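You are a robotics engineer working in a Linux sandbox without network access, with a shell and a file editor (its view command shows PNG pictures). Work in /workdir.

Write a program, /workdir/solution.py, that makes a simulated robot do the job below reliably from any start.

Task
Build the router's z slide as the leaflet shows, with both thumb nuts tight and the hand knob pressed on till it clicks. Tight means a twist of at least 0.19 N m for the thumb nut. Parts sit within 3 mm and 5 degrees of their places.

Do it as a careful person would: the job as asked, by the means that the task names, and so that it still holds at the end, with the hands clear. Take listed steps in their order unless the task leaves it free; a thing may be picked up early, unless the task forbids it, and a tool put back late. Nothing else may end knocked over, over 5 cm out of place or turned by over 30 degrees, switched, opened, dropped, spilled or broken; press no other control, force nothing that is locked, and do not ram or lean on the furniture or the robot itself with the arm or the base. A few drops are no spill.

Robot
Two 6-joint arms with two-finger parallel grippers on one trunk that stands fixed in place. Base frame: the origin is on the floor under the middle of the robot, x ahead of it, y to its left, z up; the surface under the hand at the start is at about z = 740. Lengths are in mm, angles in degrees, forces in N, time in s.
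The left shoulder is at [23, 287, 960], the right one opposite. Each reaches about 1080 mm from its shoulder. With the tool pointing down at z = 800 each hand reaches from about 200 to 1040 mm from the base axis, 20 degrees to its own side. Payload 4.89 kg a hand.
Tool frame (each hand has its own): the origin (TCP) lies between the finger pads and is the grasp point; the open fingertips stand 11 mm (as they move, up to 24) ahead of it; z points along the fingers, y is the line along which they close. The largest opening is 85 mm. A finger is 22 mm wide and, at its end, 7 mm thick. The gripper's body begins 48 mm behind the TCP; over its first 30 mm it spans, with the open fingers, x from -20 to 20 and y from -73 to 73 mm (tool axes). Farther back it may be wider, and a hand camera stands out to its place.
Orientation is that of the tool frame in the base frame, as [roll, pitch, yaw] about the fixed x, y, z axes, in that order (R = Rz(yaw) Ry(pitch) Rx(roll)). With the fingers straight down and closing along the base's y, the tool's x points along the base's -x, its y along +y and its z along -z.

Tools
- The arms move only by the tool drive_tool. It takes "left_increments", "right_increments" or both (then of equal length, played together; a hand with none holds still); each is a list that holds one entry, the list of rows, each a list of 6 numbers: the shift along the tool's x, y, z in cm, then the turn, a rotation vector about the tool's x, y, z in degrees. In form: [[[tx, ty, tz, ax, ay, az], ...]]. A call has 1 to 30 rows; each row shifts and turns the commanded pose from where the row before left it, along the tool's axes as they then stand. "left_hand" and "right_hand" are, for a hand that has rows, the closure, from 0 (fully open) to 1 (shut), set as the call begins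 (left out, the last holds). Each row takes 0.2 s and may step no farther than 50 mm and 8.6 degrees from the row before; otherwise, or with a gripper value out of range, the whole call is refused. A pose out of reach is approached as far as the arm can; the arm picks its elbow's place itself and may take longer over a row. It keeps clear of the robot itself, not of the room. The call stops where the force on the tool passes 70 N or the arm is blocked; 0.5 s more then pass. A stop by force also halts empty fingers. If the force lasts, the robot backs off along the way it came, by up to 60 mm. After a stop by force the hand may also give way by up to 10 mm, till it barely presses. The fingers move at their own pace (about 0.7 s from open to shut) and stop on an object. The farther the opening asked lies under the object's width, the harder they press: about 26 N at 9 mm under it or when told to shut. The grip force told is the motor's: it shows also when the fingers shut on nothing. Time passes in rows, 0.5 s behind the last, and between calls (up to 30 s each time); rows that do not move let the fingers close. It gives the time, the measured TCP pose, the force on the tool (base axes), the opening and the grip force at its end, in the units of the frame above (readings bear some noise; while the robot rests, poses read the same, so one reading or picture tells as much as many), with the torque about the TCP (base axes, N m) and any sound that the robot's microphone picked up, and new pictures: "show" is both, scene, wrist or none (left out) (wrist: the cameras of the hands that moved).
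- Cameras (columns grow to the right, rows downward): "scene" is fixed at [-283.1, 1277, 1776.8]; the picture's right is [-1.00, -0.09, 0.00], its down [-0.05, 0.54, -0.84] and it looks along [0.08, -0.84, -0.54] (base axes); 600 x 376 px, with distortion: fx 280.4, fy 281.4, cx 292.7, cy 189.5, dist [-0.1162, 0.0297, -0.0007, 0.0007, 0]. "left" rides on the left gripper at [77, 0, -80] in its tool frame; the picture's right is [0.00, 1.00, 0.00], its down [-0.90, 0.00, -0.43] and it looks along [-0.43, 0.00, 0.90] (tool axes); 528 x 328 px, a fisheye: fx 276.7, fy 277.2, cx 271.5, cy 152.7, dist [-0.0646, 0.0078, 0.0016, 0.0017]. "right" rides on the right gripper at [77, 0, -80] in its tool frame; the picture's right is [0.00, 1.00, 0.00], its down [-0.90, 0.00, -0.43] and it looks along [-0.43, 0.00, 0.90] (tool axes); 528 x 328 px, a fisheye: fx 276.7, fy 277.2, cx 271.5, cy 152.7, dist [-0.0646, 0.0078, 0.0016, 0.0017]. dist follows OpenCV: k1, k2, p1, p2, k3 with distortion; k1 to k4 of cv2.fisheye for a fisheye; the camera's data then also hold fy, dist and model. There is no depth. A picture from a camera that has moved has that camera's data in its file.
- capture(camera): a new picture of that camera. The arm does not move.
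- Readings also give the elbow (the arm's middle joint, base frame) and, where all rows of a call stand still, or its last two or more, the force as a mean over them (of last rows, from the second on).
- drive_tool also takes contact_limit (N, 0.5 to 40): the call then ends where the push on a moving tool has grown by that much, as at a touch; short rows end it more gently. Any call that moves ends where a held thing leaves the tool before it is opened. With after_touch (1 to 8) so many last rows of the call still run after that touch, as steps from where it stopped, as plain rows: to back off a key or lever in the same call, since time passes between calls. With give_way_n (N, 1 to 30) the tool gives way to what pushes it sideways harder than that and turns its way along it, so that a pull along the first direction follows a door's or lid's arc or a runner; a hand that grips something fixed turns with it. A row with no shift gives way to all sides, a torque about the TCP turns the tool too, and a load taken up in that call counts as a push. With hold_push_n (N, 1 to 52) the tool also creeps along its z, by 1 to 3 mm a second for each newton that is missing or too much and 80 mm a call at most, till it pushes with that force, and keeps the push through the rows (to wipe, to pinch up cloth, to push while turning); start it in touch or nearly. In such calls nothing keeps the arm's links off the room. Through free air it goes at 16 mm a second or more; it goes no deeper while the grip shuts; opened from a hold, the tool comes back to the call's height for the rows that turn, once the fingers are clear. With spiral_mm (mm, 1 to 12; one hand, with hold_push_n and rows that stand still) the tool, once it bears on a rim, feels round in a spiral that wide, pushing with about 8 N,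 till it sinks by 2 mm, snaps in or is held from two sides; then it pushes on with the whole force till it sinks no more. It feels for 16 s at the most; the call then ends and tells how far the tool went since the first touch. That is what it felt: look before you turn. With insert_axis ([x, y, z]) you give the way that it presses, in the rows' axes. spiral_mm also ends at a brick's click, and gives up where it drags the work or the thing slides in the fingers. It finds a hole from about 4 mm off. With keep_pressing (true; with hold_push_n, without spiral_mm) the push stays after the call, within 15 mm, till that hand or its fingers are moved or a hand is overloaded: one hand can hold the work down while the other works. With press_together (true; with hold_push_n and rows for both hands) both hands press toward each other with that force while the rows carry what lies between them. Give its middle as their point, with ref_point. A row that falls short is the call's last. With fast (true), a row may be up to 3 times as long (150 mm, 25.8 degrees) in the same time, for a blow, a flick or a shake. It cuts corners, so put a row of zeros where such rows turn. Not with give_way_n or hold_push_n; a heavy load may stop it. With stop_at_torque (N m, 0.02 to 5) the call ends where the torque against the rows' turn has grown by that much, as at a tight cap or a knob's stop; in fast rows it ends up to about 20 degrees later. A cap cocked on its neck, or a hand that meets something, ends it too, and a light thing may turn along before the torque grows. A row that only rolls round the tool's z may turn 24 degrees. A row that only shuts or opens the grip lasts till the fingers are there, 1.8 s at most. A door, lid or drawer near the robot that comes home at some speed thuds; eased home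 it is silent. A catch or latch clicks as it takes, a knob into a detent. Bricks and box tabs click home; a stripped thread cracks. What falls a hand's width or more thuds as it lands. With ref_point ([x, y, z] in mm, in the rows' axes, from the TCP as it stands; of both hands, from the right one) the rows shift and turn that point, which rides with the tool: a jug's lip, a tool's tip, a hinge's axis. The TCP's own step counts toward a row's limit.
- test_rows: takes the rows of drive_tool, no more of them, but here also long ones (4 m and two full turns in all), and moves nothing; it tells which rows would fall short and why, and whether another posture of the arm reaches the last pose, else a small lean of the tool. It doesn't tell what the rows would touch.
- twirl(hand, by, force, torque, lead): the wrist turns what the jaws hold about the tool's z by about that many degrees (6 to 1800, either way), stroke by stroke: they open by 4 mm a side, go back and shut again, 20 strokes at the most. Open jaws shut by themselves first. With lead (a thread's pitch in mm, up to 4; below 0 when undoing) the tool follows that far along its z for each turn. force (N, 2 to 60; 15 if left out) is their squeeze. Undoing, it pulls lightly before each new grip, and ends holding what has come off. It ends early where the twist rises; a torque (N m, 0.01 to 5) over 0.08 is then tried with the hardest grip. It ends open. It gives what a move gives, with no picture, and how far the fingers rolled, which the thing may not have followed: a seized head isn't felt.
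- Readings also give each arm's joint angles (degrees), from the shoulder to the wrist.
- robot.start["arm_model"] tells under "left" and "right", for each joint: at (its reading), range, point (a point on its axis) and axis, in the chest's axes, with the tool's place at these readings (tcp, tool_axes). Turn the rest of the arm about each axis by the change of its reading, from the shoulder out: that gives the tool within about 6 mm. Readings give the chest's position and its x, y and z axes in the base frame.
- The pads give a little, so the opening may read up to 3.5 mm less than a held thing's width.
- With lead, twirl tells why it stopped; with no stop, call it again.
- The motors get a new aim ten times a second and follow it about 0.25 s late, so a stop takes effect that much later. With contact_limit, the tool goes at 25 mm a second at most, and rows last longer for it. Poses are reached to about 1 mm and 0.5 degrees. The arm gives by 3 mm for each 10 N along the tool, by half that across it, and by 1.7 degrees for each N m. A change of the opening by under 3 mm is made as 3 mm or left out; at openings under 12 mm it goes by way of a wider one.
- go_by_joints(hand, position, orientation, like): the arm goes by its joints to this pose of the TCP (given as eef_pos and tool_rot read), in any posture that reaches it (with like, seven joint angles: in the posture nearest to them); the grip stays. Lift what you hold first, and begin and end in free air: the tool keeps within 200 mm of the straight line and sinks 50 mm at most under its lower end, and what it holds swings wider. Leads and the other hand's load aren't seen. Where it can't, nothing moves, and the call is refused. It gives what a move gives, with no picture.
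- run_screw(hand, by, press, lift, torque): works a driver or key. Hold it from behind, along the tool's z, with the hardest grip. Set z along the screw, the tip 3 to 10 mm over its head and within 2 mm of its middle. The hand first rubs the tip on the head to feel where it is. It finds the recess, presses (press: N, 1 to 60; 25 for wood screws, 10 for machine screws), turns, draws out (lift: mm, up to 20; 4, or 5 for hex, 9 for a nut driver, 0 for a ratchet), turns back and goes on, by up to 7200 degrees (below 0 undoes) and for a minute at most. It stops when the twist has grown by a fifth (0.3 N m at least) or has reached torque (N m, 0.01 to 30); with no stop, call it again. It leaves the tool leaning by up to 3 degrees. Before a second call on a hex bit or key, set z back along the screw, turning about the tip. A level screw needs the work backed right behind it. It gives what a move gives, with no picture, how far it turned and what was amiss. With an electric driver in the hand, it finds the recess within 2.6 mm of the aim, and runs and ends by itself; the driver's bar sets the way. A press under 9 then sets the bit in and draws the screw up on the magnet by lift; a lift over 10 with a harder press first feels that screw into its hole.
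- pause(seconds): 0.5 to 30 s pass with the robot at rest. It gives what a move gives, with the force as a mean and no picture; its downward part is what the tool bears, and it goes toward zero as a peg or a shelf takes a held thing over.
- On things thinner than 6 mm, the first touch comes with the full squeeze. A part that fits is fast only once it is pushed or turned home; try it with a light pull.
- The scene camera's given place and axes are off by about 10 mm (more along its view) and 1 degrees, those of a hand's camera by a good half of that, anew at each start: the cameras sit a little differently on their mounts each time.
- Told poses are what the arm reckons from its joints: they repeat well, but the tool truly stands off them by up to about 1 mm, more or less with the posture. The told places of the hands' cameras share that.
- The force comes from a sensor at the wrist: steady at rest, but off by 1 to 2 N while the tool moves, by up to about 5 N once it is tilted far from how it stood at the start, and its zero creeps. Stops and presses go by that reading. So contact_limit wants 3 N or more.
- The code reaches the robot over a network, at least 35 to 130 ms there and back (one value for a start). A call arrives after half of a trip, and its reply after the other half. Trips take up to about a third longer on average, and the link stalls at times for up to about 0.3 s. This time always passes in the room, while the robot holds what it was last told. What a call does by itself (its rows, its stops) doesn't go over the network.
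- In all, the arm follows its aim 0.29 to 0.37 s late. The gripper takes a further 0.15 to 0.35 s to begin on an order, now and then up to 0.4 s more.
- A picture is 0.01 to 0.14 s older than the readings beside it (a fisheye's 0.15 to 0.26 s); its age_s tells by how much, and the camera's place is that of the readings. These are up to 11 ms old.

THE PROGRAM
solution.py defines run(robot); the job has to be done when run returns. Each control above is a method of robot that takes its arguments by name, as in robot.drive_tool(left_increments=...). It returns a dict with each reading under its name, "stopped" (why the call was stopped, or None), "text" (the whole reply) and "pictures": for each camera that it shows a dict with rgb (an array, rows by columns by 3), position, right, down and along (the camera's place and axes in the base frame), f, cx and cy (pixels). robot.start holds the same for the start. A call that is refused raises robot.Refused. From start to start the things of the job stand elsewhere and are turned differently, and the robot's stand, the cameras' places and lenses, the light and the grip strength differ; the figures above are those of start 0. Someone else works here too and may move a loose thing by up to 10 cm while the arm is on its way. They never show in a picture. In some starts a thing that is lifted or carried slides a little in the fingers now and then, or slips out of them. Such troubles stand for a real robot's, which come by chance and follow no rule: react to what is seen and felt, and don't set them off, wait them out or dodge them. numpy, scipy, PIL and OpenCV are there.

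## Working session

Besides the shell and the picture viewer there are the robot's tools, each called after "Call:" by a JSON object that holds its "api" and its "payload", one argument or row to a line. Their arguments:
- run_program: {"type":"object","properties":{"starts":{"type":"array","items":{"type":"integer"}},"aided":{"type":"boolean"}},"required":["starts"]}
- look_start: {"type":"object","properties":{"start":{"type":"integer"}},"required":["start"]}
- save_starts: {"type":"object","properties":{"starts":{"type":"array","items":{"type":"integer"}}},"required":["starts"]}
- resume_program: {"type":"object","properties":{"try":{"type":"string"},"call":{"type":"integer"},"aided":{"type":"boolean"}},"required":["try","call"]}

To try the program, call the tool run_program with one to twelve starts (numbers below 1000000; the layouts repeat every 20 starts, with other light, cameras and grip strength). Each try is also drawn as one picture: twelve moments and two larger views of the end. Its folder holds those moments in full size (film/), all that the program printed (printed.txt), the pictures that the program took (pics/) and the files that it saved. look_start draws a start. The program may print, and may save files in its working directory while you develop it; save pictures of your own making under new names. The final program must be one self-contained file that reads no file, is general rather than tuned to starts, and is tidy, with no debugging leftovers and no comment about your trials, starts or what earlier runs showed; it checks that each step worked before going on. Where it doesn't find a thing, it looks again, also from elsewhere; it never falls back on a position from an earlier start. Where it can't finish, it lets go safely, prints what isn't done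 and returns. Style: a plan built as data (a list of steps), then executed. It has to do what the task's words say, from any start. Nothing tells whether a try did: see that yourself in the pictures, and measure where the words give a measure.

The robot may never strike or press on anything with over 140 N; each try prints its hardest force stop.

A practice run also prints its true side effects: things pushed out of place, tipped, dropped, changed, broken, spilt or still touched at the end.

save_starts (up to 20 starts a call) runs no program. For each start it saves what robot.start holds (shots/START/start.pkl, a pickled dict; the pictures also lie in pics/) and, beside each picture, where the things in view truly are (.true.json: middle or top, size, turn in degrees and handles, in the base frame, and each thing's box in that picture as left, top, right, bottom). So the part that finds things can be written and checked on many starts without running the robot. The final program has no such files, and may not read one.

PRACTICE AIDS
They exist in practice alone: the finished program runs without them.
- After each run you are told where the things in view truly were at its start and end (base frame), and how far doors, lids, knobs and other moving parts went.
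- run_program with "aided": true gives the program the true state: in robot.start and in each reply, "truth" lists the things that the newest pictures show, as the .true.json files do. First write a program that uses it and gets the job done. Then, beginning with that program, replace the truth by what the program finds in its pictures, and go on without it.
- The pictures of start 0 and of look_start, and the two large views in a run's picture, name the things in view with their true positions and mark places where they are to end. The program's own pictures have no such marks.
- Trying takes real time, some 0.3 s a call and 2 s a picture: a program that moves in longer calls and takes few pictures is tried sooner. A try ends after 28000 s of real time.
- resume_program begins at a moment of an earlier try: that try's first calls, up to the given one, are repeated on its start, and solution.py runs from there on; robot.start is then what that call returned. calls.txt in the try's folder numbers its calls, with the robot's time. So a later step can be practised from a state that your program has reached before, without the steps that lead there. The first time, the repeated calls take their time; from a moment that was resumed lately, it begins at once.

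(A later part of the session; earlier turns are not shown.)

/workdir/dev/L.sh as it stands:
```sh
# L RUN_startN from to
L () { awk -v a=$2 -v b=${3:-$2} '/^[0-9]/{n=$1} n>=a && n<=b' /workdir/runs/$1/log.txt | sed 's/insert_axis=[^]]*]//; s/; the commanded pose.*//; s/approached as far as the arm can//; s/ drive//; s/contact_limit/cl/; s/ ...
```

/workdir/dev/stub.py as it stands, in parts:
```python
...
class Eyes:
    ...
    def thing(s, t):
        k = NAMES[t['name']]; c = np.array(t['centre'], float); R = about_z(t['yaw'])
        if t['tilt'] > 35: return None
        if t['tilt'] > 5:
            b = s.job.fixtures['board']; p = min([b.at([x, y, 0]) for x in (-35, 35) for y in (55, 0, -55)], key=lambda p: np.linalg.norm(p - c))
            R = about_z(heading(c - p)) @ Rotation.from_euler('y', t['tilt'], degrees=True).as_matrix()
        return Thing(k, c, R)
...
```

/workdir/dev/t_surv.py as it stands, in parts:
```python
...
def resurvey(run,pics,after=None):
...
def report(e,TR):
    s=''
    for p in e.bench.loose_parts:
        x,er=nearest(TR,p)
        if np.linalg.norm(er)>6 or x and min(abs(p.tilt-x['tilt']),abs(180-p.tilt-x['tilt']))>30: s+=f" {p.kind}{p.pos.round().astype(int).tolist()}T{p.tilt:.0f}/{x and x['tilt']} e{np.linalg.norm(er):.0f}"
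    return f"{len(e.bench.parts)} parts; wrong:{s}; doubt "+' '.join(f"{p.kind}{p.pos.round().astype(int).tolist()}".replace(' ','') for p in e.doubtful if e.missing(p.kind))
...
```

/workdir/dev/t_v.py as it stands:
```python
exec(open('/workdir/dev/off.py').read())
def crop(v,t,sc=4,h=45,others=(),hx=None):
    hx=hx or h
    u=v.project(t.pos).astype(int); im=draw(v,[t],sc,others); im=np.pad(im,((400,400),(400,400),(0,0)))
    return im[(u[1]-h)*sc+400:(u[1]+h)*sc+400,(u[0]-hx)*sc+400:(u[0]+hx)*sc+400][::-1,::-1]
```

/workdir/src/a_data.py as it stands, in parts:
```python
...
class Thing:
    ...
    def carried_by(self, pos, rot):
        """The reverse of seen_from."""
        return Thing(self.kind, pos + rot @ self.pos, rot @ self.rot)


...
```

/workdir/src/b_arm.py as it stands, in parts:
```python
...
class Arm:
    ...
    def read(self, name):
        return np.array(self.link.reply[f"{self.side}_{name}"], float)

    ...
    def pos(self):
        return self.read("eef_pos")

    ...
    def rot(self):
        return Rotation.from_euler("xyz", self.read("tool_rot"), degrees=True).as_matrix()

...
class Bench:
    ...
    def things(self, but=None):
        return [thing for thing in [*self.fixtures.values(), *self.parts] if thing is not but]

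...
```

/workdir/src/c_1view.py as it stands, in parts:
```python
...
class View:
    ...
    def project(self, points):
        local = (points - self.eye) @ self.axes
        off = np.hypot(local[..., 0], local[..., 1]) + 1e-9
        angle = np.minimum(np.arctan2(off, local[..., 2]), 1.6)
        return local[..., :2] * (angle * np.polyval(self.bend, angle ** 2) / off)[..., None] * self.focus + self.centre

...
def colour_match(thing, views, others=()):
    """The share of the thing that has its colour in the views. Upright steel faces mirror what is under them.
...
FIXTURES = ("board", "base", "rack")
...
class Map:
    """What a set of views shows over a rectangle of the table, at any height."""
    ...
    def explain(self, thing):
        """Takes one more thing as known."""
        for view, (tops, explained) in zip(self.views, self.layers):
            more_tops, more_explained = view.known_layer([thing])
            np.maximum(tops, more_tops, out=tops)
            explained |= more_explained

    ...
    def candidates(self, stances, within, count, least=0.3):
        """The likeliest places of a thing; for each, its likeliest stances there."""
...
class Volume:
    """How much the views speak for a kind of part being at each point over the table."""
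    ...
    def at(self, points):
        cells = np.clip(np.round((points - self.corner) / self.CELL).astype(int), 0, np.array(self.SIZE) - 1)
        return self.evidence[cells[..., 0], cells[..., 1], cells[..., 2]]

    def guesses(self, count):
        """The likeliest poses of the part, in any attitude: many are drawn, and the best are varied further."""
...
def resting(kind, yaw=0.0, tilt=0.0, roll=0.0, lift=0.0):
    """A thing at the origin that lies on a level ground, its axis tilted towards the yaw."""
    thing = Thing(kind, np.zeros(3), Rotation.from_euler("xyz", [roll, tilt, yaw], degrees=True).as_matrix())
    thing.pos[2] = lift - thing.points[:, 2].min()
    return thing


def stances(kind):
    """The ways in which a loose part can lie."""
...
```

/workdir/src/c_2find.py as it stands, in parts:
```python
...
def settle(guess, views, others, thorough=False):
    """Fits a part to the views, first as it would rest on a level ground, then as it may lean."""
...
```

```bash
cd /workdir/dev && cat > /tmp/t8.py <<'E'
exec(open('/workdir/dev/t_surv.py').read().rsplit('if __name__',1)[0])
run='051_start164'; ns=[74,76,78,80,83,85,87,89,92,96,99,103,106,109]
V=[lv(run,n) for n in ns]; P=np.array([[622,280,744.]]); ims=[]
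print([(t['centre'],t['tilt']) for v in V[-3:] for t in v.d['truth'] if t['name']=='ball bearing'])
for v in V:
    u=v.project(P)[0].round().astype(int); im=cv2.imdecode(v.d['pic']['rgb'],1) if v.d['pic']['rgb'].ndim<3 else v.d['pic']['rgb']
    im=cv2.copyMakeBorder(im,400,400,400,400,0); u=np.clip(u+400,30,1090)
    ims.append(cv2.resize(im[u[1]-30:u[1]+30,u[0]-30:u[0]+30],None,fx=3,fy=3,interpolation=cv2.INTER_CUBIC)[...,::-1])
cv2.imwrite('/workdir/v/a.png',np.vstack([np.hstack(ims[:7]),np.hstack(ims[7:])]))
E
OMP_NUM_THREADS=1 python3 /tmp/t8.py; source L.sh; cd ..; L 051_start164 57 60 | cut -c1-200
```

```text
[([609.0, 291.0, 751.0], 90), ([674.0, -28.0, 752.0], 0), ([609.0, 291.0, 751.0], 90), ([674.0, -28.0, 752.0], 0), ([609.0, 291.0, 751.0], 90), ([674.0, -28.0, 752.0], 0)]
57 r cl=7 d=[9,-0,25] t=143.5 p=[628,-35,777] r=[179,19,-97] f=[0,0,0] w=34.4 g=0.1 [bearing [631,-27,755] -78/24] 
58 r hand=1.0 d=[0,0,0] t=145.0 p=[628,-35,777] r=[179,19,-97] f=[0,-0,0] w=21.7 g=36.0 [bearing [631,-27,755] -78/24] 
59 r d=[-7,0,-20] t=146.4 p=[628,-35,799] r=[179,19,-97] f=[0,-0,0] w=21.7 g=36.7 [bearing [631,-27,777] -78/24] 
60 r d=[-45,78,-15] t=152.4 p=[503,23,815] r=[-180,-1,-52] f=[-0,0,0] w=0.0 g=29.9 [spacer [449,35,745] 160/0] row 28 (right hand): the held thing left the tool
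lower bearing: row 28 (right hand): the held thing left the tool
```

View /workdir/v/a.png

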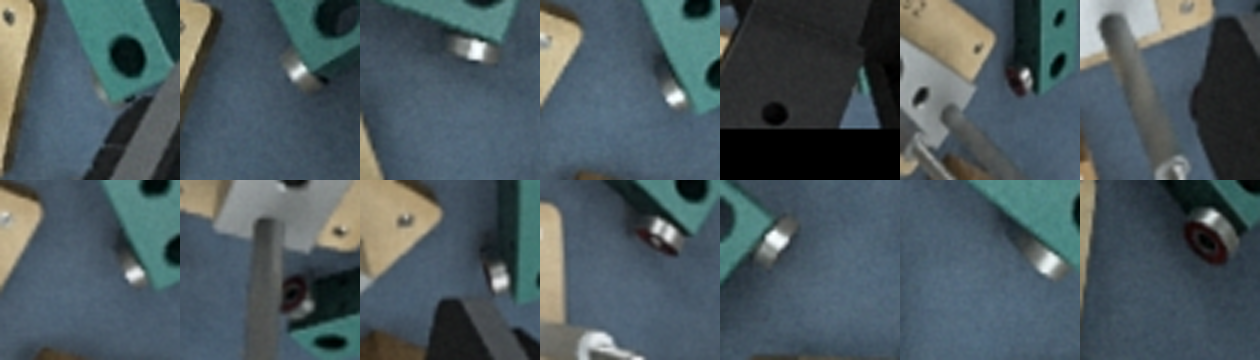

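```bash
cd /workdir && sed -n '/^def stances/,$p' src/c_1view.py | grep -v "^$"; grep -n -A22 "^COLOURS\|^BLUE_TABLE" src/c_1view.py | head -50; source dev/L.sh; L 051_start164 293 296 | cut -c1-200
```

```text
def stances(kind):
    """The ways in which a loose part can lie."""
    if kind in ("carriage", "bridge"):
        ways = [(0, 0), (0, 90)] + [(90, 0)] * (kind == "carriage")
        return [resting(kind, yaw, tilt, roll) for tilt, roll in ways for yaw in range(0, 180, 6)]
    lying = [resting(kind, yaw, TILT_WHEN_LYING.get(kind, 90))
             for yaw in range(0, 180 if kind in SYMMETRIC else 360, 5 if kind in SHAFTS else 30)]
    if kind in SHAFTS:
        return lying
    if kind == "bearing":
        return [resting(kind, lift=lift) for lift in (0, 4, 8)] + lying
    return [resting(kind)] + [resting(kind, 0, 180)] * (kind not in SYMMETRIC) + lying
3:BLUE_TABLE, WOOD, BRASS, RED, GREEN, BLUE, DARK, LIGHT = (1 << bit for bit in range(8))
4-STEEL = DARK | LIGHT
5:COLOURS = {"bearing": RED, "rod": STEEL, "buffer": DARK, "carriage": GREEN, "bush": BRASS | WOOD, "screw": STEEL,
6-           "bridge": STEEL, "nut": RED, "spacer": BLUE, "knob": STEEL,
7-           "base": WOOD, "rack": WOOD, "board": WOOD, "leaflet": LIGHT}
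8-
9-
10-# Where only a piece of a thing has the colour that gives it away.
11-TELLTALES = {"bearing": (RED, [disc(20, -3.5, 3.5)]), "screw": (BRASS, SHAPES["screw"][1:]), "nut": (RED, SHAPES["nut"][1:])}
12-
13-# Circles that show on the top (high) and the underside (low) of a thing.
14-MARKS = {
15-    "bearing": [disc(diameter, -3.5, 3.5) for diameter in (8.6, 12, 18)],
16-    "buffer": [disc(11, -5, 5)],
17-    "carriage": [disc(diameter, -14, 14, x) for diameter, x in ((16.5, -34), (11, 0), (16.5, 34))],
18-    "bush": [disc(10.8, -17.5, 17.5)],
19-    "bridge": [disc(diameter, -7, 7, side * x) for diameter, x in ((10.8, 34), (7.3, 62)) for side in (-1, 1)],
20-    "nut": [disc(6.5, -7.5, 7.5)],
21-    "spacer": [disc(9, -5, 5)],
22-    "knob": [disc(25, None, 10), disc(8, -10, None)],
23-    "base": [disc(23.5, None, 34), disc(11.2, None, 34, y=-34), disc(11.2, None, 34, y=34)],
24-}
25-
26-
27-def tints(rgb):
293 l d=[0,-0,8] t=693.6 p=[566,274,812] r=[-180,0,-129] f=[0,-0,0] w=48.0 g=0.1 [carriage [566,273,754] -129/0] 
294 l cl=7 d=[0,0,34] t=696.3 p=[565,274,778] r=[-179,0,-129] f=[0,-0,0] w=48.0 g=0.1 [carriage [566,273,754] -129/0] 
295 l hand=1.0 d=[0,0,0] t=697.6 p=[565,274,778] r=[-179,0,-129] f=[-1,0,1] w=36.0 g=37.1 [carriage [565,274,754] -129/0] 
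296 l d=[0,0,-80] t=699.0 p=[565,273,835] r=[-179,0,-129] f=[0,0,-0] w=0.0 g=25.9 [carriage [565,273,754] -130/0] row 5 (left hand): the held thing left the tool
carriage: row 5 (left hand): the held thing left the tool
```

```bash
cd /workdir && sed -n '/^class Map/,/^class Volume/p' src/c_1view.py | grep -v "^$"; sed -n '/^def colour_match/,/^def /p' src/c_1view.py | grep -v "^$"; cd dev;  cat > /tmp/t8.py <<'E'
exec(open('/workdir/dev/t_surv.py').read().rsplit('if __name__',1)[0])
run='051_start164'; ns=[74,76,78,80,83,85,87,89,92,96,99,103,106,109]
e,V,TR=resurvey(run,ns); print(report(e,TR)); known=e.bench.things()
g=resting('bearing',-39,90).carried_by(np.array([609,291,740.]),np.eye(3)); print(g.pos,g.rot[:,2])
s=settle(g,V,known); print('settle',s.merit,s.thing.pos,colour_match(g,V,known))
plan=Map(V,[t for t in known if t.kind in (*FIXTURES,'leaflet')],e.bench.fixtures['base'].at([20,0,0])[:2],(320,450),2)
for p in e.bench.parts: plan.explain(p)
print([(c[0].pos.round(),c[0].tilt) for c in plan.candidates(stances('bearing'),e.table,6,least=0.0)])
print([(c.pos.round()) for c in Volume(V,known,e.table,'bearing').guesses(5)])
E
OMP_NUM_THREADS=1 python3 /tmp/t8.py
```

```text
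class Map:
    """What a set of views shows over a rectangle of the table, at any height."""
    def __init__(self, views, known, middle, half, cell):
        self.views, self.cell = views, cell
        steps = [np.arange(-extent, extent + 0.1, cell) + centre for centre, extent in zip(middle, half)]
        self.grid = np.stack(np.meshgrid(*steps, indexing="ij"), -1)
        relief = Relief([thing for thing in known if thing.kind in FIXTURES or thing.fitted], 0)
        relief.map = cv2.morphologyEx(relief.map, cv2.MORPH_OPEN, np.ones((25, 25)))
        self.ground = relief.under(self.grid)
        self.open = clear_of_leaflet(np.dstack([self.grid, self.ground]), known)
        self.weights = [np.float32(250 / np.linalg.norm(np.dstack([self.grid, self.ground]) - view.eye, axis=2)) ** 3
                        for view in views]
        self.pixels = {}
        self.layers = [view.known_layer(known) for view in views]
    def explain(self, thing):
        """Takes one more thing as known."""
        for view, (tops, explained) in zip(self.views, self.layers):
            more_tops, more_explained = view.known_layer([thing])
            np.maximum(tops, more_tops, out=tops)
            explained |= more_explained
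    def pixels_at(self, height):
        """For each view, the pixel that shows each cell at this height. The last few heights are kept."""
        if height not in self.pixels:
            points = np.dstack([self.grid, self.ground + height])
            self.pixels = dict(list(self.pixels.items())[-4:])
            self.pixels[height] = [np.ravel_multi_index(view.index(points), view.blind.shape).astype(np.int32)
                                   for view in self.views]
        return self.pixels[height]
    def share(self, colours, height):
        """How many of the views show one of the colours at each cell, this high over the ground."""
        height = 2 * self.cell * round(height / 2 / self.cell)
        votes = total = 0
        for view, (tops, explained), index, weight in zip(self.views, self.layers, self.pixels_at(height), self.weights):
            match = view.classes & colours > 0
            weight = weight * (~view.blind.take(index) & (tops.take(index) < self.ground + height + 10))
            votes = votes + weight * (match & ~explained).take(index)
            total = total + weight * np.where(match & explained, np.float32(0.3), np.float32(1)).take(index)
        return votes / (total + 0.04)
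    def table_top(self):
        """The corners of the blue table top, as far as the map goes."""
        blue = cv2.erode((self.share(BLUE_TABLE, 0) > 0.7).astype(np.uint8), np.ones((7, 7)))
        return cv2.convexHull(self.grid[blue > 0].astype(np.float32))[:, 0]
    def distances(self, hulls, size):
        """How far each cell of a square lies from the hulls, which are told from its middle."""
        image = np.ones((2 * size + 1, 2 * size + 1), np.uint8)
        for hull in hulls:
            corners = cv2.convexHull(np.round((hull[:, 1::-1] / self.cell + size) * 16).astype(np.int32))
            cv2.fillConvexPoly(image, corners, 0, shift=4)
        return cv2.distanceTransform(image, cv2.DIST_L2, 3) * self.cell
    def template(self, thing):
        """The heights at which a thing is widest, and a kernel of where its colour is and is not."""
        hulls = thing.hulls
        levels = max(hulls, key=lambda hull: np.ptp(hull[:, 0]) * np.ptp(hull[:, 1]))[:, 2]
        heights = (levels.min(), levels.max()) if thing.tilt % 180 < 1 else (levels.mean(),)
        if thing.kind in FIXTURES or thing.is_standing_shaft or not thing.is_round and thing.tilt > 45:
            heights = (levels.max(),)
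        if thing.kind == "leaflet":
            heights, hulls = (0,), [thing.at(outline(block(16, 420, 0, 0, x=14)))]
        size = int((max(np.abs(hull[:, :2]).max() for hull in hulls) + 12) / self.cell)
        offsets = (np.moveaxis(np.indices((2 * size + 1,) * 2), 0, -1) - size) * self.cell
        away = self.distances(hulls, size)
        inside, around = away == 0, (away > 1.5) & (away < 8)
        if thing.kind == "bearing" and thing.tilt < 45:
            radius = np.linalg.norm(offsets, axis=2)
            heights, inside, around = heights[1:], np.abs(radius - 7.5) < 1.6, (radius < 3.5) | (np.abs(radius - 13) < 2)
        if thing.kind == "base":
            from_block = self.distances(hulls[1:2], size)
            inside, around = inside & (from_block > 8), around | (from_block == 0)
        if thing.kind == "leaflet":
            around = (away > 4) & (away < 20) & (offsets @ thing.rot[:2, 0] < 20)
        return heights, (inside / inside.sum() - around / around.sum()).astype(np.float32)
    def scores(self, stances, within):
        """How well a thing in each stance would explain the colours, at each cell within a polygon."""
        allowed = np.zeros(self.ground.shape, np.uint8)
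        cv2.fillConvexPoly(allowed, np.round((within - self.grid[0, 0])[:, ::-1] / self.cell).astype(np.int32), 1)
        shares, scores = {}, np.zeros((len(stances), *allowed.shape), np.float32)
        for stance, layer in zip(stances, scores):
            heights, kernel = self.template(stance)
            key = tuple(np.round(heights))
            if key not in shares:
                shares[key] = np.min([self.share(COLOURS[stance.kind], height) for height in key], 0)
            layer += (allowed & self.open) * cv2.filter2D(shares[key], -1, kernel, borderType=cv2.BORDER_REPLICATE)
        return scores
    def placed(self, stance, scores):
        """The best of the scores, and the stance moved to its cell."""
        cell = np.unravel_index(scores.argmax(), scores.shape)
        return float(scores[cell]), Thing(stance.kind, stance.pos + np.r_[self.grid[cell], self.ground[cell]], stance.rot)
    def best(self, stances, within):
        scores = self.scores(stances, within)
        return max(map(self.placed, stances, scores), key=lambda found: found[0])
    def candidates(self, stances, within, count, least=0.3):
        """The likeliest places of a thing; for each, its likeliest stances there."""
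        scores = self.scores(stances, within)
        for _ in range(count):
            score, thing = self.placed(stances[0], scores.max(0))
            if score < least:
                return
            distance = np.linalg.norm(self.grid - thing.pos[:2], axis=2)
            near, best = distance < 20, {}
            for stance, layer in zip(stances, scores):
                found = self.placed(stance, layer * near)
                turn = heading(stance.rot[:, 2]) % 360 // 180 if 45 < stance.tilt < 135 else 0
                key = round(stance.tilt), round(stance.pos[2]), turn
                best[key] = max(best.get(key, found), found, key=lambda entry: entry[0])
            yield [thing for other, thing in sorted(best.values(), key=lambda entry: -entry[0])[:7] if other > 0.4 * score]
            scores[:, distance < max(np.ptp(thing.points[:, :2], axis=0).max() / 2, 16)] = 0
class Volume:
def colour_match(thing, views, others=()):
    """The share of the thing that has its colour in the views. Upright steel faces mirror what is under them.
    The brass of the screw is so thin that some of it always blurs into other colours.
    """
    colours, solids = TELLTALES.get(thing.kind, (COLOURS[thing.kind], SHAPES[thing.kind]))
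    if thing.kind == "rod" and thing.is_standing_shaft:
        is_on_table = thing.points[:, 2].min() < TABLE + 4
        colours, solids = (STEEL, [disc(8, 59, 61)]) if is_on_table else (STEEL | WOOD, solids)
    points = np.vstack([outline(grown(solid, -solid.radius / 4 or -4, -0.3 - (solid.high - solid.low) / 50)) for solid in solids])
    if thing.kind == "bridge":
        heights = thing.at(points)[:, 2]
        points = points[heights > heights.max() - 9]
    hits = []
    for view in views:
        facing = points[:, 2] * ((view.eye - thing.pos) @ thing.rot[:, 2]) > 0
        spots = thing.at(points[facing] if thing.kind == "bearing" else points)
        index = view.index(spots[~hidden(spots, view.eye, others)])
        hits += list((view.classes[index] & colours > 0)[~view.blind[index]])
    return min(sum(hits) / (len(hits) + 2) * (1.4 if thing.kind == "screw" else 1), 1)
# ---------------------------------------------------------------- finding things by colour
FIXTURES = ("board", "base", "rack")
SYMMETRIC = ("bearing", "rod", "buffer", "spacer", "carriage")
TILT_WHEN_LYING = {"bush": 83, "screw": 94.5}
RACK_HOLES = (-55, 0, 55)
# merit: how well the thing's edges and colours agree with the pictures, from 0 to 1.
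Sighting = namedtuple("Sighting", "merit thing")
def clear_of_leaflet(points, known):
14 parts; wrong:; doubt 
[609. 291. 751.] [ 0.78 -0.63  0.  ]
settle 0.1913646920745834 [608.69 291.54 751.01] 0.2361111111111111
[(array([ 466., -231.,  748.]), np.float64(0.0)), (array([ 490., -233.,  751.]), np.float64(89.99999999999999)), (array([ 404., -233.,  751.]), np.float64(90.0)), (array([ 506., -233.,  751.]), np.float64(89.99999999999999)), (array([ 448., -229.,  752.]), np.float64(0.0)), (array([458., 165., 751.]), np.float64(90.0))]
[array([467., 170., 745.])]
```

```bash
cd /workdir; ls; cat build.sh; wc -l src/*; ls tries 2>/dev/null | tail -5
```

```text
build.sh
dev
ev.sh
kin.sh
mont.py
old
pics
res.sh
runs
sd.sh
shots
sm.sh
solution.py
src
start0
tab.py
v
#!/bin/bash
# build.sh log [scaffold]|final
cd /workdir
case $1 in
 log) cat src/a_data.py src/b_arm.py src/c_*.py src/d_job.py dev/logger.py $2 > solution.py;;
 final) cat src/a_data.py src/b_arm.py src/c_*.py src/d_job.py > solution.py;;
esac
python3 -c "import solution" && wc -l solution.py
   221 src/a_data.py
   298 src/b_arm.py
   498 src/c_1view.py
   426 src/c_2find.py
   582 src/d_job.py
  2025 total
```

```bash
cd /workdir; ./build.sh final; cp -r src old/src_ctx11; cat src/a_data.py src/b_arm.py
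```

```text
2025 solution.py
"""Builds the router's z slide as its leaflet shows.

Lengths are in mm and angles in degrees. A pose of a hand is the array
(x, y, z, yaw, pitch): the line along which the jaws close is always level, and
the pitch is a turn about that line.
"""
from collections import Counter, namedtuple
from dataclasses import dataclass
from functools import lru_cache
from itertools import islice, product

import cv2
import numpy as np
from scipy import ndimage
from scipy.spatial.transform import Rotation

# ---------------------------------------------------------------- the plan

TABLE = 740.0

# part: what is fitted.       y: its place along the base.
# seat: height of its middle over the table when it is set on.
# mouth: height of the hole, rod or stud that it meets first.
# slack: how far over its seat it may be let go.      then: what follows.
Step = namedtuple("Step", "name part y seat mouth slack then")
PLAN = [
    Step("lower bearing", "bearing", 0, 32.5, 34, 4.5, "tamp"),
    Step("first guide rod", "rod", -34, 77, 34, 6, "tamp"),
    Step("second guide rod", "rod", 34, 77, 34, 6, "tamp"),
    Step("first buffer", "buffer", -34, 39, 138, 70, "let slide"),
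    Step("second buffer", "buffer", 34, 39, 138, 70, "let slide"),
    Step("carriage", "carriage", 0, 58, 138, 8, "let slide"),
    Step("first bush", "bush", -34, 63, 138, 15, "tamp"),
    Step("second bush", "bush", 34, 63, 138, 15, "tamp"),
    Step("lead screw", "screw", 0, 97, 72, 3, "tamp"),
    Step("top bridge", "bridge", 0, 133, 165, 3, "tamp"),
    Step("upper bearing", "bearing", 0, 138.5, 165, 4.5, "tamp"),
    Step("first thumb nut", "nut", -62, 153, 152, 3, "tighten"),
    Step("second thumb nut", "nut", 62, 153, 152, 3, "tighten"),
    Step("spacer", "spacer", 0, 147, 165, 6, "tamp"),
    Step("hand knob", "knob", 0, 163, 165, 4, "click"),
]

# ---------------------------------------------------------------- the things

# An upright prism in a thing's own frame: a rectangle with rounded corners.
Solid = namedtuple("Solid", "x y half_x half_y radius low high")


def disc(diameter, low, high, x=0, y=0):
    return Solid(x, y, 0, 0, diameter / 2, low, high)


def block(size_x, size_y, low, high, x=0, y=0):
    return Solid(x, y, size_x / 2, size_y / 2, 0, low, high)


# A part's frame lies in its middle, a fixture's on the table under its middle.
# "hand" is the space that one hand leaves to the other, "heap" that in which a part may have caught on the slide.
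SHAPES = {
    "bearing": [disc(22, -3.5, 3.5)],
    "rod": [disc(10, -58.5, 58.5), disc(6.5, -61, 61)],
    "buffer": [disc(20, -5, 5)],
    "carriage": [block(96, 36, -14, 14)],
    "bush": [disc(15.5, -17.5, 9.5), disc(22, 9.5, 17.5)],
    "screw": [disc(8, -68, 68), disc(10.2, -37, -25), disc(22, -25, -21.5)],
    "bridge": [block(148, 40, -7, 7)],
    "heap": [block(70, 170, 0, 185)],
    "pocket": [disc(23, 6.9, 7)],
    "nut": [disc(13.6, -7.5, -2.5), disc(26, -2.5, 7.5)],
    "spacer": [disc(16, -5, 5)],
    "knob": [disc(19, -10, -4), disc(38, -4, 10)],
    "base": [block(96, 190, 0, 12), block(40, 148, 12, 34)]
    + [disc(12, 34, 126, y=y) for y in (-62, 62)]
    + [disc(6, 126, 152, y=y) for y in (-62, 62)],
    "rack": [block(48, 170, 0, 34)],
    "board": [block(120, 176, 0, 8)]
    + [disc(diameter, 8, high, x, y) for x in (-35, 35)
       for diameter, high, y in ((15, 16, 55), (8, 20, 55), (9, 14, 0), (8, 26, -55))],
    "finger": [block(22, 7, -37, 0, y=3.5), block(16, 13, -45, -6, y=6.5)],
    "hand": [block(60, 160, -400, -15), disc(125, -400, -81), block(60, 60, -400, -80, x=80)],
    "leaflet": [block(193 - 0.6 * z, 420 / len(ys), z, z + 12, 96 + 0.2 * z, y) for z in range(0, 265, 12)
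                for ys in [(-168, -84, 0, 84, 168) if z < 36 else (0,)] for y in ys],
}

# width: across the jaws.      depth: of the fingertips under its top as it stands.
# station: how far from its top it is taken as it lies.
# shaft: what stands out of it once it is fitted.
Grip = namedtuple("Grip", "width depth station shaft")
GRIPS = {
    "bearing": Grip(22, 5.2, 3, 8),
    "rod": Grip(10, 30, 35, 0),
    "buffer": Grip(20, 7.5, 4, 10),
    "carriage": Grip(36, 12, 14, 0),
    "bush": Grip(22, 8, 4, 10),
    "screw": Grip(8, 34, 40, 0),
    "bridge": Grip(40, 11, 7, 8),
    "nut": Grip(26, 10.5, 5, 6),
    "spacer": Grip(16, 7, 4, 8),
    "knob": Grip(38, 13, 7, 0),
}
# How far from its station a long part may also be taken as it lies.
OTHER_STATIONS = {"rod": (-15, 15, 30, 52, 67), "screw": (-15, 15, 30, 82), "carriage": (-20, 20), "bridge": (-40, -20, 20, 40)}
# By how much the jaws squeeze a soft part. On the others they are told to shut.
SQUEEZE = {"buffer": 3.5}
NUT_RUN = 6.0

# The long steel parts, with the height of their middle as they stand in the rack.
SHAFTS = {"rod": 69, "screw": 76}

TOOL_DOWN = np.diag([-1.0, 1.0, -1.0])
CAMERA_AT = np.array([77.0, 0.0, -80.0])


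class Mishap(Exception):
    """Something did not go as planned; the step is tried again."""


def about_z(angle):
    c, s = np.cos(np.radians(angle)), np.sin(np.radians(angle))
    return np.array([[c, -s, 0], [s, c, 0], [0, 0, 1]])


def tool_axes(yaw, pitch):
    c, s = np.cos(np.radians(pitch)), np.sin(np.radians(pitch))
    return about_z(yaw) @ np.array([[c, 0, -s], [0, 1, 0], [s, 0, c]]) @ TOOL_DOWN


def heading(vector):
    return np.degrees(np.arctan2(vector[1], vector[0]))


def raised(pose, by):
    return pose + [0, 0, by, 0, 0]


def grown(solid, sideways, endways):
    sizes = [size and size + sideways for size in (solid.half_x, solid.half_y, solid.radius)]
    return Solid(solid.x, solid.y, *sizes, solid.low - endways, solid.high + endways)


def outline(solid, count=24):
    """Points round a solid: at its lower and upper edge and, if it is tall, between them."""
    if solid.radius:
        angles = np.arange(count) * 2 * np.pi / count
        ring = solid.radius * np.c_[np.cos(angles), np.sin(angles)]
    else:
        side = np.linspace(-1, 1, 8, endpoint=False)
        ones = np.ones(8)
        square = np.c_[np.r_[side, ones, -side, -ones], np.r_[-ones, side, ones, -side]]
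        ring = square * [solid.half_x, solid.half_y]
    ring = ring + [solid.x, solid.y]
    levels = np.linspace(solid.low, solid.high, 2 if solid.high - solid.low < 100 else 7)
    return np.vstack([np.c_[ring, np.full(len(ring), z)] for z in levels])


def depth_in(solid, points):
    """How deep the points lie in the solid; below 0 where they lie outside it."""
    within = [solid.half_x, solid.half_y] - np.abs(points[..., :2] - [solid.x, solid.y])
    within = solid.radius - np.hypot(within[..., 0], within[..., 1]) if solid.radius else within.min(-1)
    return np.minimum(within, np.minimum(points[..., 2] - solid.low, solid.high - points[..., 2]))


OUTLINES = {kind: [outline(solid) for solid in solids] for kind, solids in SHAPES.items()}


@dataclass(eq=False)
class Thing:
    kind: str
    pos: np.ndarray
    rot: np.ndarray
    fitted: bool = False

    def at(self, local):
        return self.pos + np.asarray(local, float) @ self.rot.T

    @property
    def hulls(self):
        return [self.at(points) for points in OUTLINES[self.kind]]

    @property
    def points(self):
        return np.vstack(self.hulls)

    @property
    def half_height(self):
        return max(solid.high for solid in SHAPES[self.kind])

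    @property
    def is_round(self):
        return SHAPES[self.kind][0].radius > 0

    @property
    def is_long(self):
        return np.ptp(self.points, axis=0).max() > 60

    @property
    def tilt(self):
        return np.degrees(np.arccos(np.clip(self.rot[2, 2], -1, 1)))

    @property
    def is_standing_shaft(self):
        return self.kind in SHAFTS and self.tilt < 20

    def seen_from(self, pos, rot):
        """The same thing, told in the frame at pos with the axes rot."""
        return Thing(self.kind, (self.pos - pos) @ rot, rot.T @ self.rot)

    def carried_by(self, pos, rot):
        """The reverse of seen_from."""
        return Thing(self.kind, pos + rot @ self.pos, rot @ self.rot)


def heap_on(base):
    return Thing("heap", base.pos, base.rot)


def seated(step, base, above=0.0):
    """The step's part in its place on the base."""
    return Thing(step.part, base.at([0, step.y, step.seat + above]), base.rot @ about_z(90))

# ---------------------------------------------------------------- the arms

STILL = [[0.0] * 6]


def tip_ahead(opening):
    """How far the fingertips stand ahead of the TCP."""
    return np.sqrt(57.5 ** 2 - (opening / 2 - 5.5) ** 2) - 33.6


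@lru_cache(maxsize=64)
def hand_cloud(opening):
    """Points on the fingers, gripper body, wrist, cable box and camera, in the tool frame."""
    tip, pad = tip_ahead(opening), opening / 2
    cuts = [(tip, 11, pad, pad + 6.5), (tip - 6, 8, pad, pad + 12.5), (tip - 35, 14, pad, pad + 15),
            (tip - 39, 14, pad, pad + 30), (tip - 48, 19.5, pad, pad + 37), (tip - 59, 19.5, pad, pad + 44), (-48, 20, 0, 73)]
    points = []
    for z, half_x, inner, outer in cuts:
        outer = min(outer, 73)
        xs = np.linspace(-half_x, half_x, int(half_x / 1.5) + 2)
        ys = np.linspace(inner, outer, int((outer - inner) / 3) + 2)
        points += [(x, side * y, z) for x, y, side in product(xs, ys, (-1, 1))]
    for z, radius in ((-92, 26), (-94, 32), (-96, 39), (-168, 48), (-195, 70)):
        points += list(outline(disc(2 * radius, z, z), 48)[:48])
    points += product(np.linspace(-57, -24, 10), np.linspace(-18, 18, 10), (-81, -123))
    for along, y, back in product(np.linspace(-42, 16, 13), np.linspace(-21, 21, 9), (4, 28)):
        points.append(CAMERA_AT + along * np.array([0.9, 0, 0.43]) + back * np.array([0.43, 0, -0.9]) + [0, y, 0])
    return np.array(points)


def between(start, end, step, turn=8.0):
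    """Poses that lead from start (left out) to end in small steps."""
    change = end - start
    count = max(np.linalg.norm(change[:3]) / step, np.linalg.norm(change[3:]) / turn, 1)
    return list(np.linspace(start, end, int(np.ceil(count)) + 1)[1:])


class Link:
    """Passes calls on to the robot, and keeps its newest readings and what it has heard."""

    def __init__(self, robot):
        self.robot, self.reply, self.heard = robot, robot.start, ""

    def call(self, control, **arguments):
        try:
            self.reply = getattr(self.robot, control)(**arguments)
        except self.robot.Refused as refusal:
            raise Mishap(f"a call was refused: {refusal}") from refusal
        self.heard += " ".join(line for line in self.reply["text"].splitlines() if "heard" in line)
        return self.reply


class Arm:
    """One arm. It keeps track of the pose that the robot has been commanded to."""

    def __init__(self, link, side):
        self.link, self.side = link, side
        self.sign = 1 if side == "left" else -1
        self.home = np.array([420.0, 470 * self.sign, 1020, 0, 0])
        self.mount = np.zeros(6)
        self.skyline = Relief([], 0)
        self.base = None
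        self.held = None
        self.take_measured_pose()

    def read(self, name):
        return np.array(self.link.reply[f"{self.side}_{name}"], float)

    @property
    def pos(self):
        return self.read("eef_pos")

    @property
    def rot(self):
        return Rotation.from_euler("xyz", self.read("tool_rot"), degrees=True).as_matrix()

    @property
    def opening(self):
        return float(self.read("grip_width"))

    @property
    def is_home(self):
        return np.abs(self.pose - self.home).max() < 5

    @property
    def fingers(self):
        pad, tip = self.opening / 2, tip_ahead(self.opening)
        return [Thing("finger", np.array([0, side * pad, tip]), about_z(90 - 90 * side)).carried_by(self.pos, self.rot)
                for side in (1, -1)]

    def take_measured_pose(self):
        self.aim_pos, self.aim_rot, self.readings = self.pos, self.rot, 1
        yaw = heading(self.aim_rot[:, 1]) - 90
        shoulder, *_, wrist = self.read("joint angles")
        yaw += 360 * np.round((self.sign * (wrist - shoulder) - yaw) / 360)
        ahead = self.aim_rot[:, 2] @ about_z(yaw)
        self.pose = np.r_[self.aim_pos, yaw, np.degrees(np.arctan2(ahead[0], -ahead[2]))]

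    def blend_measured_pose(self):
        """Averages out the error in what the commanded pose is thought to be."""
        self.readings = min(self.readings + 1, 5)
        turn = Rotation.from_matrix(self.aim_rot.T @ self.rot).as_rotvec() / self.readings
        self.aim_pos = self.aim_pos + (self.pos - self.aim_pos) / self.readings
        self.aim_rot = self.aim_rot @ Rotation.from_rotvec(turn).as_matrix()

    def reaches(self, pose):
        """Whether the pose lies well within the arm's range, with its wrist clear of tall things and the parked arm."""
        axes, shoulder = tool_axes(*pose[3:]), np.array([60, 420 * self.sign, 960])
        wrist = pose[:3] - 242 * axes[:, 2] - shoulder
        radius = np.hypot(*wrist[:2])
        if radius < 280 or wrist[0] < 170 or np.hypot(max(wrist[0] - 360, 0), wrist[1] + 890 * self.sign) < 240:
            return False
        swing = heading(wrist) + self.sign * np.degrees(np.arcsin(134 / radius))
        outward, across, _ = about_z(swing).T
        link = np.cross(axes[:, 2], across)
        if np.linalg.norm(link) < 0.45:
            return False
        link /= np.linalg.norm(link)
        end = wrist - 100 * link
        joints = np.array([wrist, end, end + 70 * self.sign * across, end + 140 * self.sign * across]) + shoulder
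        return (np.hypot(end @ outward, end[2]) < 808 and axes[:, 0] @ link < 0.97 and abs(pose[3] - swing) < 170
                and (joints[:, 2] > np.maximum(self.skyline.under(joints) + 50, TABLE + 110)).all())

    def follows(self, path):
        """Whether the path keeps low, and the arm reaches all along it. Where it stands, it does."""
        away = np.abs(path - self.pose).max(1) > 15
        return path[:, 2].max() < max(self.pose[2] + 1, TABLE + 440) and all(map(self.reaches, path[away][::-1]))

    def drive(self, rows, opening=None, **options):
        options[f"{self.side}_increments"] = [rows]
        if opening is not None:
            options[f"{self.side}_hand"] = float(np.clip(1 - opening / 85, 0, 1))
        return self.link.call("drive_tool", **options)

    def set_opening(self, opening):
        for _ in range(3):
            if not self.drive(STILL, opening)["stopped"]:
                break
            self.take_measured_pose()

    def move(self, *poses, step=35.0, free=True, **options):
        """Goes through the poses. Returns False where a contact_limit ended the move."""
        path = [self.pose]
        for pose in poses:
            path += between(path[-1], pose, step)
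        while len(path) > 1:
            leg, path = path[1:29], path[28:]
            rows, pos, rot = [], self.aim_pos, self.aim_rot
            for pose in leg:
                axes = tool_axes(*pose[3:])
                turn = Rotation.from_matrix(rot.T @ axes).as_rotvec(degrees=True)
                rows.append(np.r_[(pose[:3] - pos) @ rot / 10, turn].tolist())
                pos, rot = pose[:3], axes
            reply = self.drive(rows + STILL, **options)
            if reply["stopped"] and "as much as was asked" in reply["stopped"]:
                self.rest_on_line(leg[-1])
                return False
            if reply["stopped"] or "out of reach" in reply["text"]:
                self.take_measured_pose()
                raise Mishap((reply["stopped"] or "a pose was out of reach").split(";")[0])
            self.pose, self.aim_pos, self.aim_rot = leg[-1], pos, rot
        if free:
            self.blend_measured_pose()
        return True

    def rest_on_line(self, goal):
        """After a touch the commanded pose lies on the way to the goal, as far as the tool got."""
        way = goal - self.pose
        share = (self.pos - self.pose[:3]) @ way[:3] / max(way[:3] @ way[:3], 1e-6)
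        self.pose = self.pose + np.clip(share, -0.2, 1) * way
        self.aim_pos, self.aim_rot = self.pose[:3], tool_axes(*self.pose[3:])

    def feel_down(self, z, limit=6.0, step=1.5):
        """Sinks to the height z. Returns False if something is met before."""
        return self.move(raised(self.pose, z - self.pose[2]), step=step, free=False, contact_limit=limit)

    def rise(self, by, **options):
        self.move(raised(self.pose, by), step=15, free=False, **options)

    def look(self):
        return View(self.link.robot.capture(camera=self.side)["pictures"][self.side], self)


# ---------------------------------------------------------------- room to move

class Relief:
    """How high things stand over each millimetre of the table, grown sideways by a margin."""

    CORNER, SIZE = np.array([100, -800]), np.array([1300, 1700])

    def __init__(self, things, margin):
        self.map = np.full(self.SIZE, TABLE, np.float32)
        hulls = [hull for thing in things for hull in thing.hulls]
        for hull in sorted(hulls, key=lambda points: points[:, 2].max()):
            corners = cv2.convexHull(np.round((hull[:, :2] - self.CORNER)[:, ::-1] * 16).astype(np.int32))
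            top = float(hull[:, 2].max())
            cv2.fillConvexPoly(self.map, corners, top, shift=4)
            if margin:
                cv2.polylines(self.map, [corners], True, top, 2 * margin, shift=4)

    def under(self, points):
        cells = np.clip(np.round(points[..., :2] - self.CORNER).astype(int), 0, self.SIZE - 1)
        return self.map[cells[..., 0], cells[..., 1]]

    def floor(self, pose, cloud):
        """The height down to which the TCP can sink at this pose before the cloud touches."""
        points = cloud @ tool_axes(*pose[3:]).T
        return float((self.under(points[:, :2] + pose[:2]) - points[:, 2]).max())


class Room:
    """Tells where a hand has room among some things."""

    def __init__(self, things):
        self.reliefs = {margin: Relief(things, margin) for margin in (1, 2, 3, 5, 8, 14)}

    def floor(self, pose, cloud, margin=2):
        return self.reliefs[margin].floor(pose, cloud) + 1

    def clearance(self, pose, cloud):
        """The widest margin that the hand keeps when it comes straight down to the pose."""
        best = 0
        for margin in (1, 2, 3, 5, 8):
            if self.floor(pose, cloud, margin) > pose[2] + 0.1:
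                break
            best = margin
        return best

    def route(self, arm, start, goal, cloud, cruise=0):
        """A short and low way from right over the start to right over the goal, or None."""
        vias = [goal + [x, y, 0, 0, 0] for x, y in product((-220, -90, 0, 70), (-200, -110, 0, 110, 200))]
        for margin, least in ((14, cruise), (14, 0), (8, 0)):
            paths = [self.path_through([start, goal], cloud, margin, least)]
            if not arm.follows(paths[0]) or arm.held and paths[0][:, 2].max() > max(start[2], goal[2]) + 25:
                paths += [self.path_through([start, via, goal], cloud, margin, least) for via in vias]
            for path in sorted(paths, key=lambda path: 12 * len(path) + 4 * path[:, 2].max() + 2 * path[:, 2].mean()):
                if arm.follows(path):
                    return path
        return None

    def path_through(self, stops, cloud, margin, least):
        """Level steps through the stops, lifted over what stands in the way, without dips."""
        path = np.array([stops[0]] + [pose for a, b in zip(stops, stops[1:])
                                      for pose in between(a, np.r_[b[:2], a[2], b[3:]], 12, 5)])
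        heights = ndimage.maximum_filter1d([max(self.floor(pose, cloud, margin) + margin, least) for pose in path], 3)
        heights[[0, -1]] = np.maximum(heights[[0, -1]], [stops[0][2], stops[-1][2]])
        path[:, 2] = np.minimum(np.maximum.accumulate(heights), np.maximum.accumulate(heights[::-1])[::-1])
        return path


class Bench:
    """The two arms, what is known to stand on the table, and the ways among it."""

    def __init__(self, robot):
        self.link = Link(robot)
        self.arms = [Arm(self.link, "left"), Arm(self.link, "right")]
        self.fixtures, self.parts, self.unsure = {}, [], []

    @property
    def loose_parts(self):
        return [part for part in self.parts if not part.fitted]

    def things(self, but=None):
        return [thing for thing in [*self.fixtures.values(), *self.parts] if thing is not but]

    def other(self, arm):
        return self.arms[arm is self.arms[0]]

    def room_for(self, arm):
        other = self.other(arm)
        busy = [Thing("hand", other.pos, other.rot), other.held.carried_by(other.pos, other.rot)] if other.held else []
        return Room(self.things() + self.unsure + busy)

    def travel(self, arm, goal, opening=None):
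        """Takes the hand, and what it holds, over everything to the goal. An idle other arm makes room."""
        if not self.other(arm).held:
            self.park(self.other(arm))
        self.go(arm, goal, opening)

    def way(self, arm, goal, opening=None):
        cloud = np.vstack([hand_cloud(arm.opening), arm.held.points if arm.held else hand_cloud(opening or arm.opening)])
        cruise = 0 if arm.held else min(max(arm.pose[2], goal[2]), TABLE + 190)
        return self.room_for(arm).route(arm, arm.pose, goal, cloud, cruise)

    def go(self, arm, goal, opening=None):
        path = self.way(arm, goal, opening)
        if path is None:
            raise Mishap("no way was found for the hand")
        if path[0, 2] > arm.pose[2] + 1:
            arm.rise(path[0, 2] - arm.pose[2])
        arm.move(*(path[1:] if arm.held else [*path[1:-1:2], path[-1]]), opening=opening)
        if arm.pose[2] > goal[2] + 0.5:
            arm.move(goal, step=12)

    def park(self, arm):
        if not arm.is_home:
            self.go(arm, arm.home)
```

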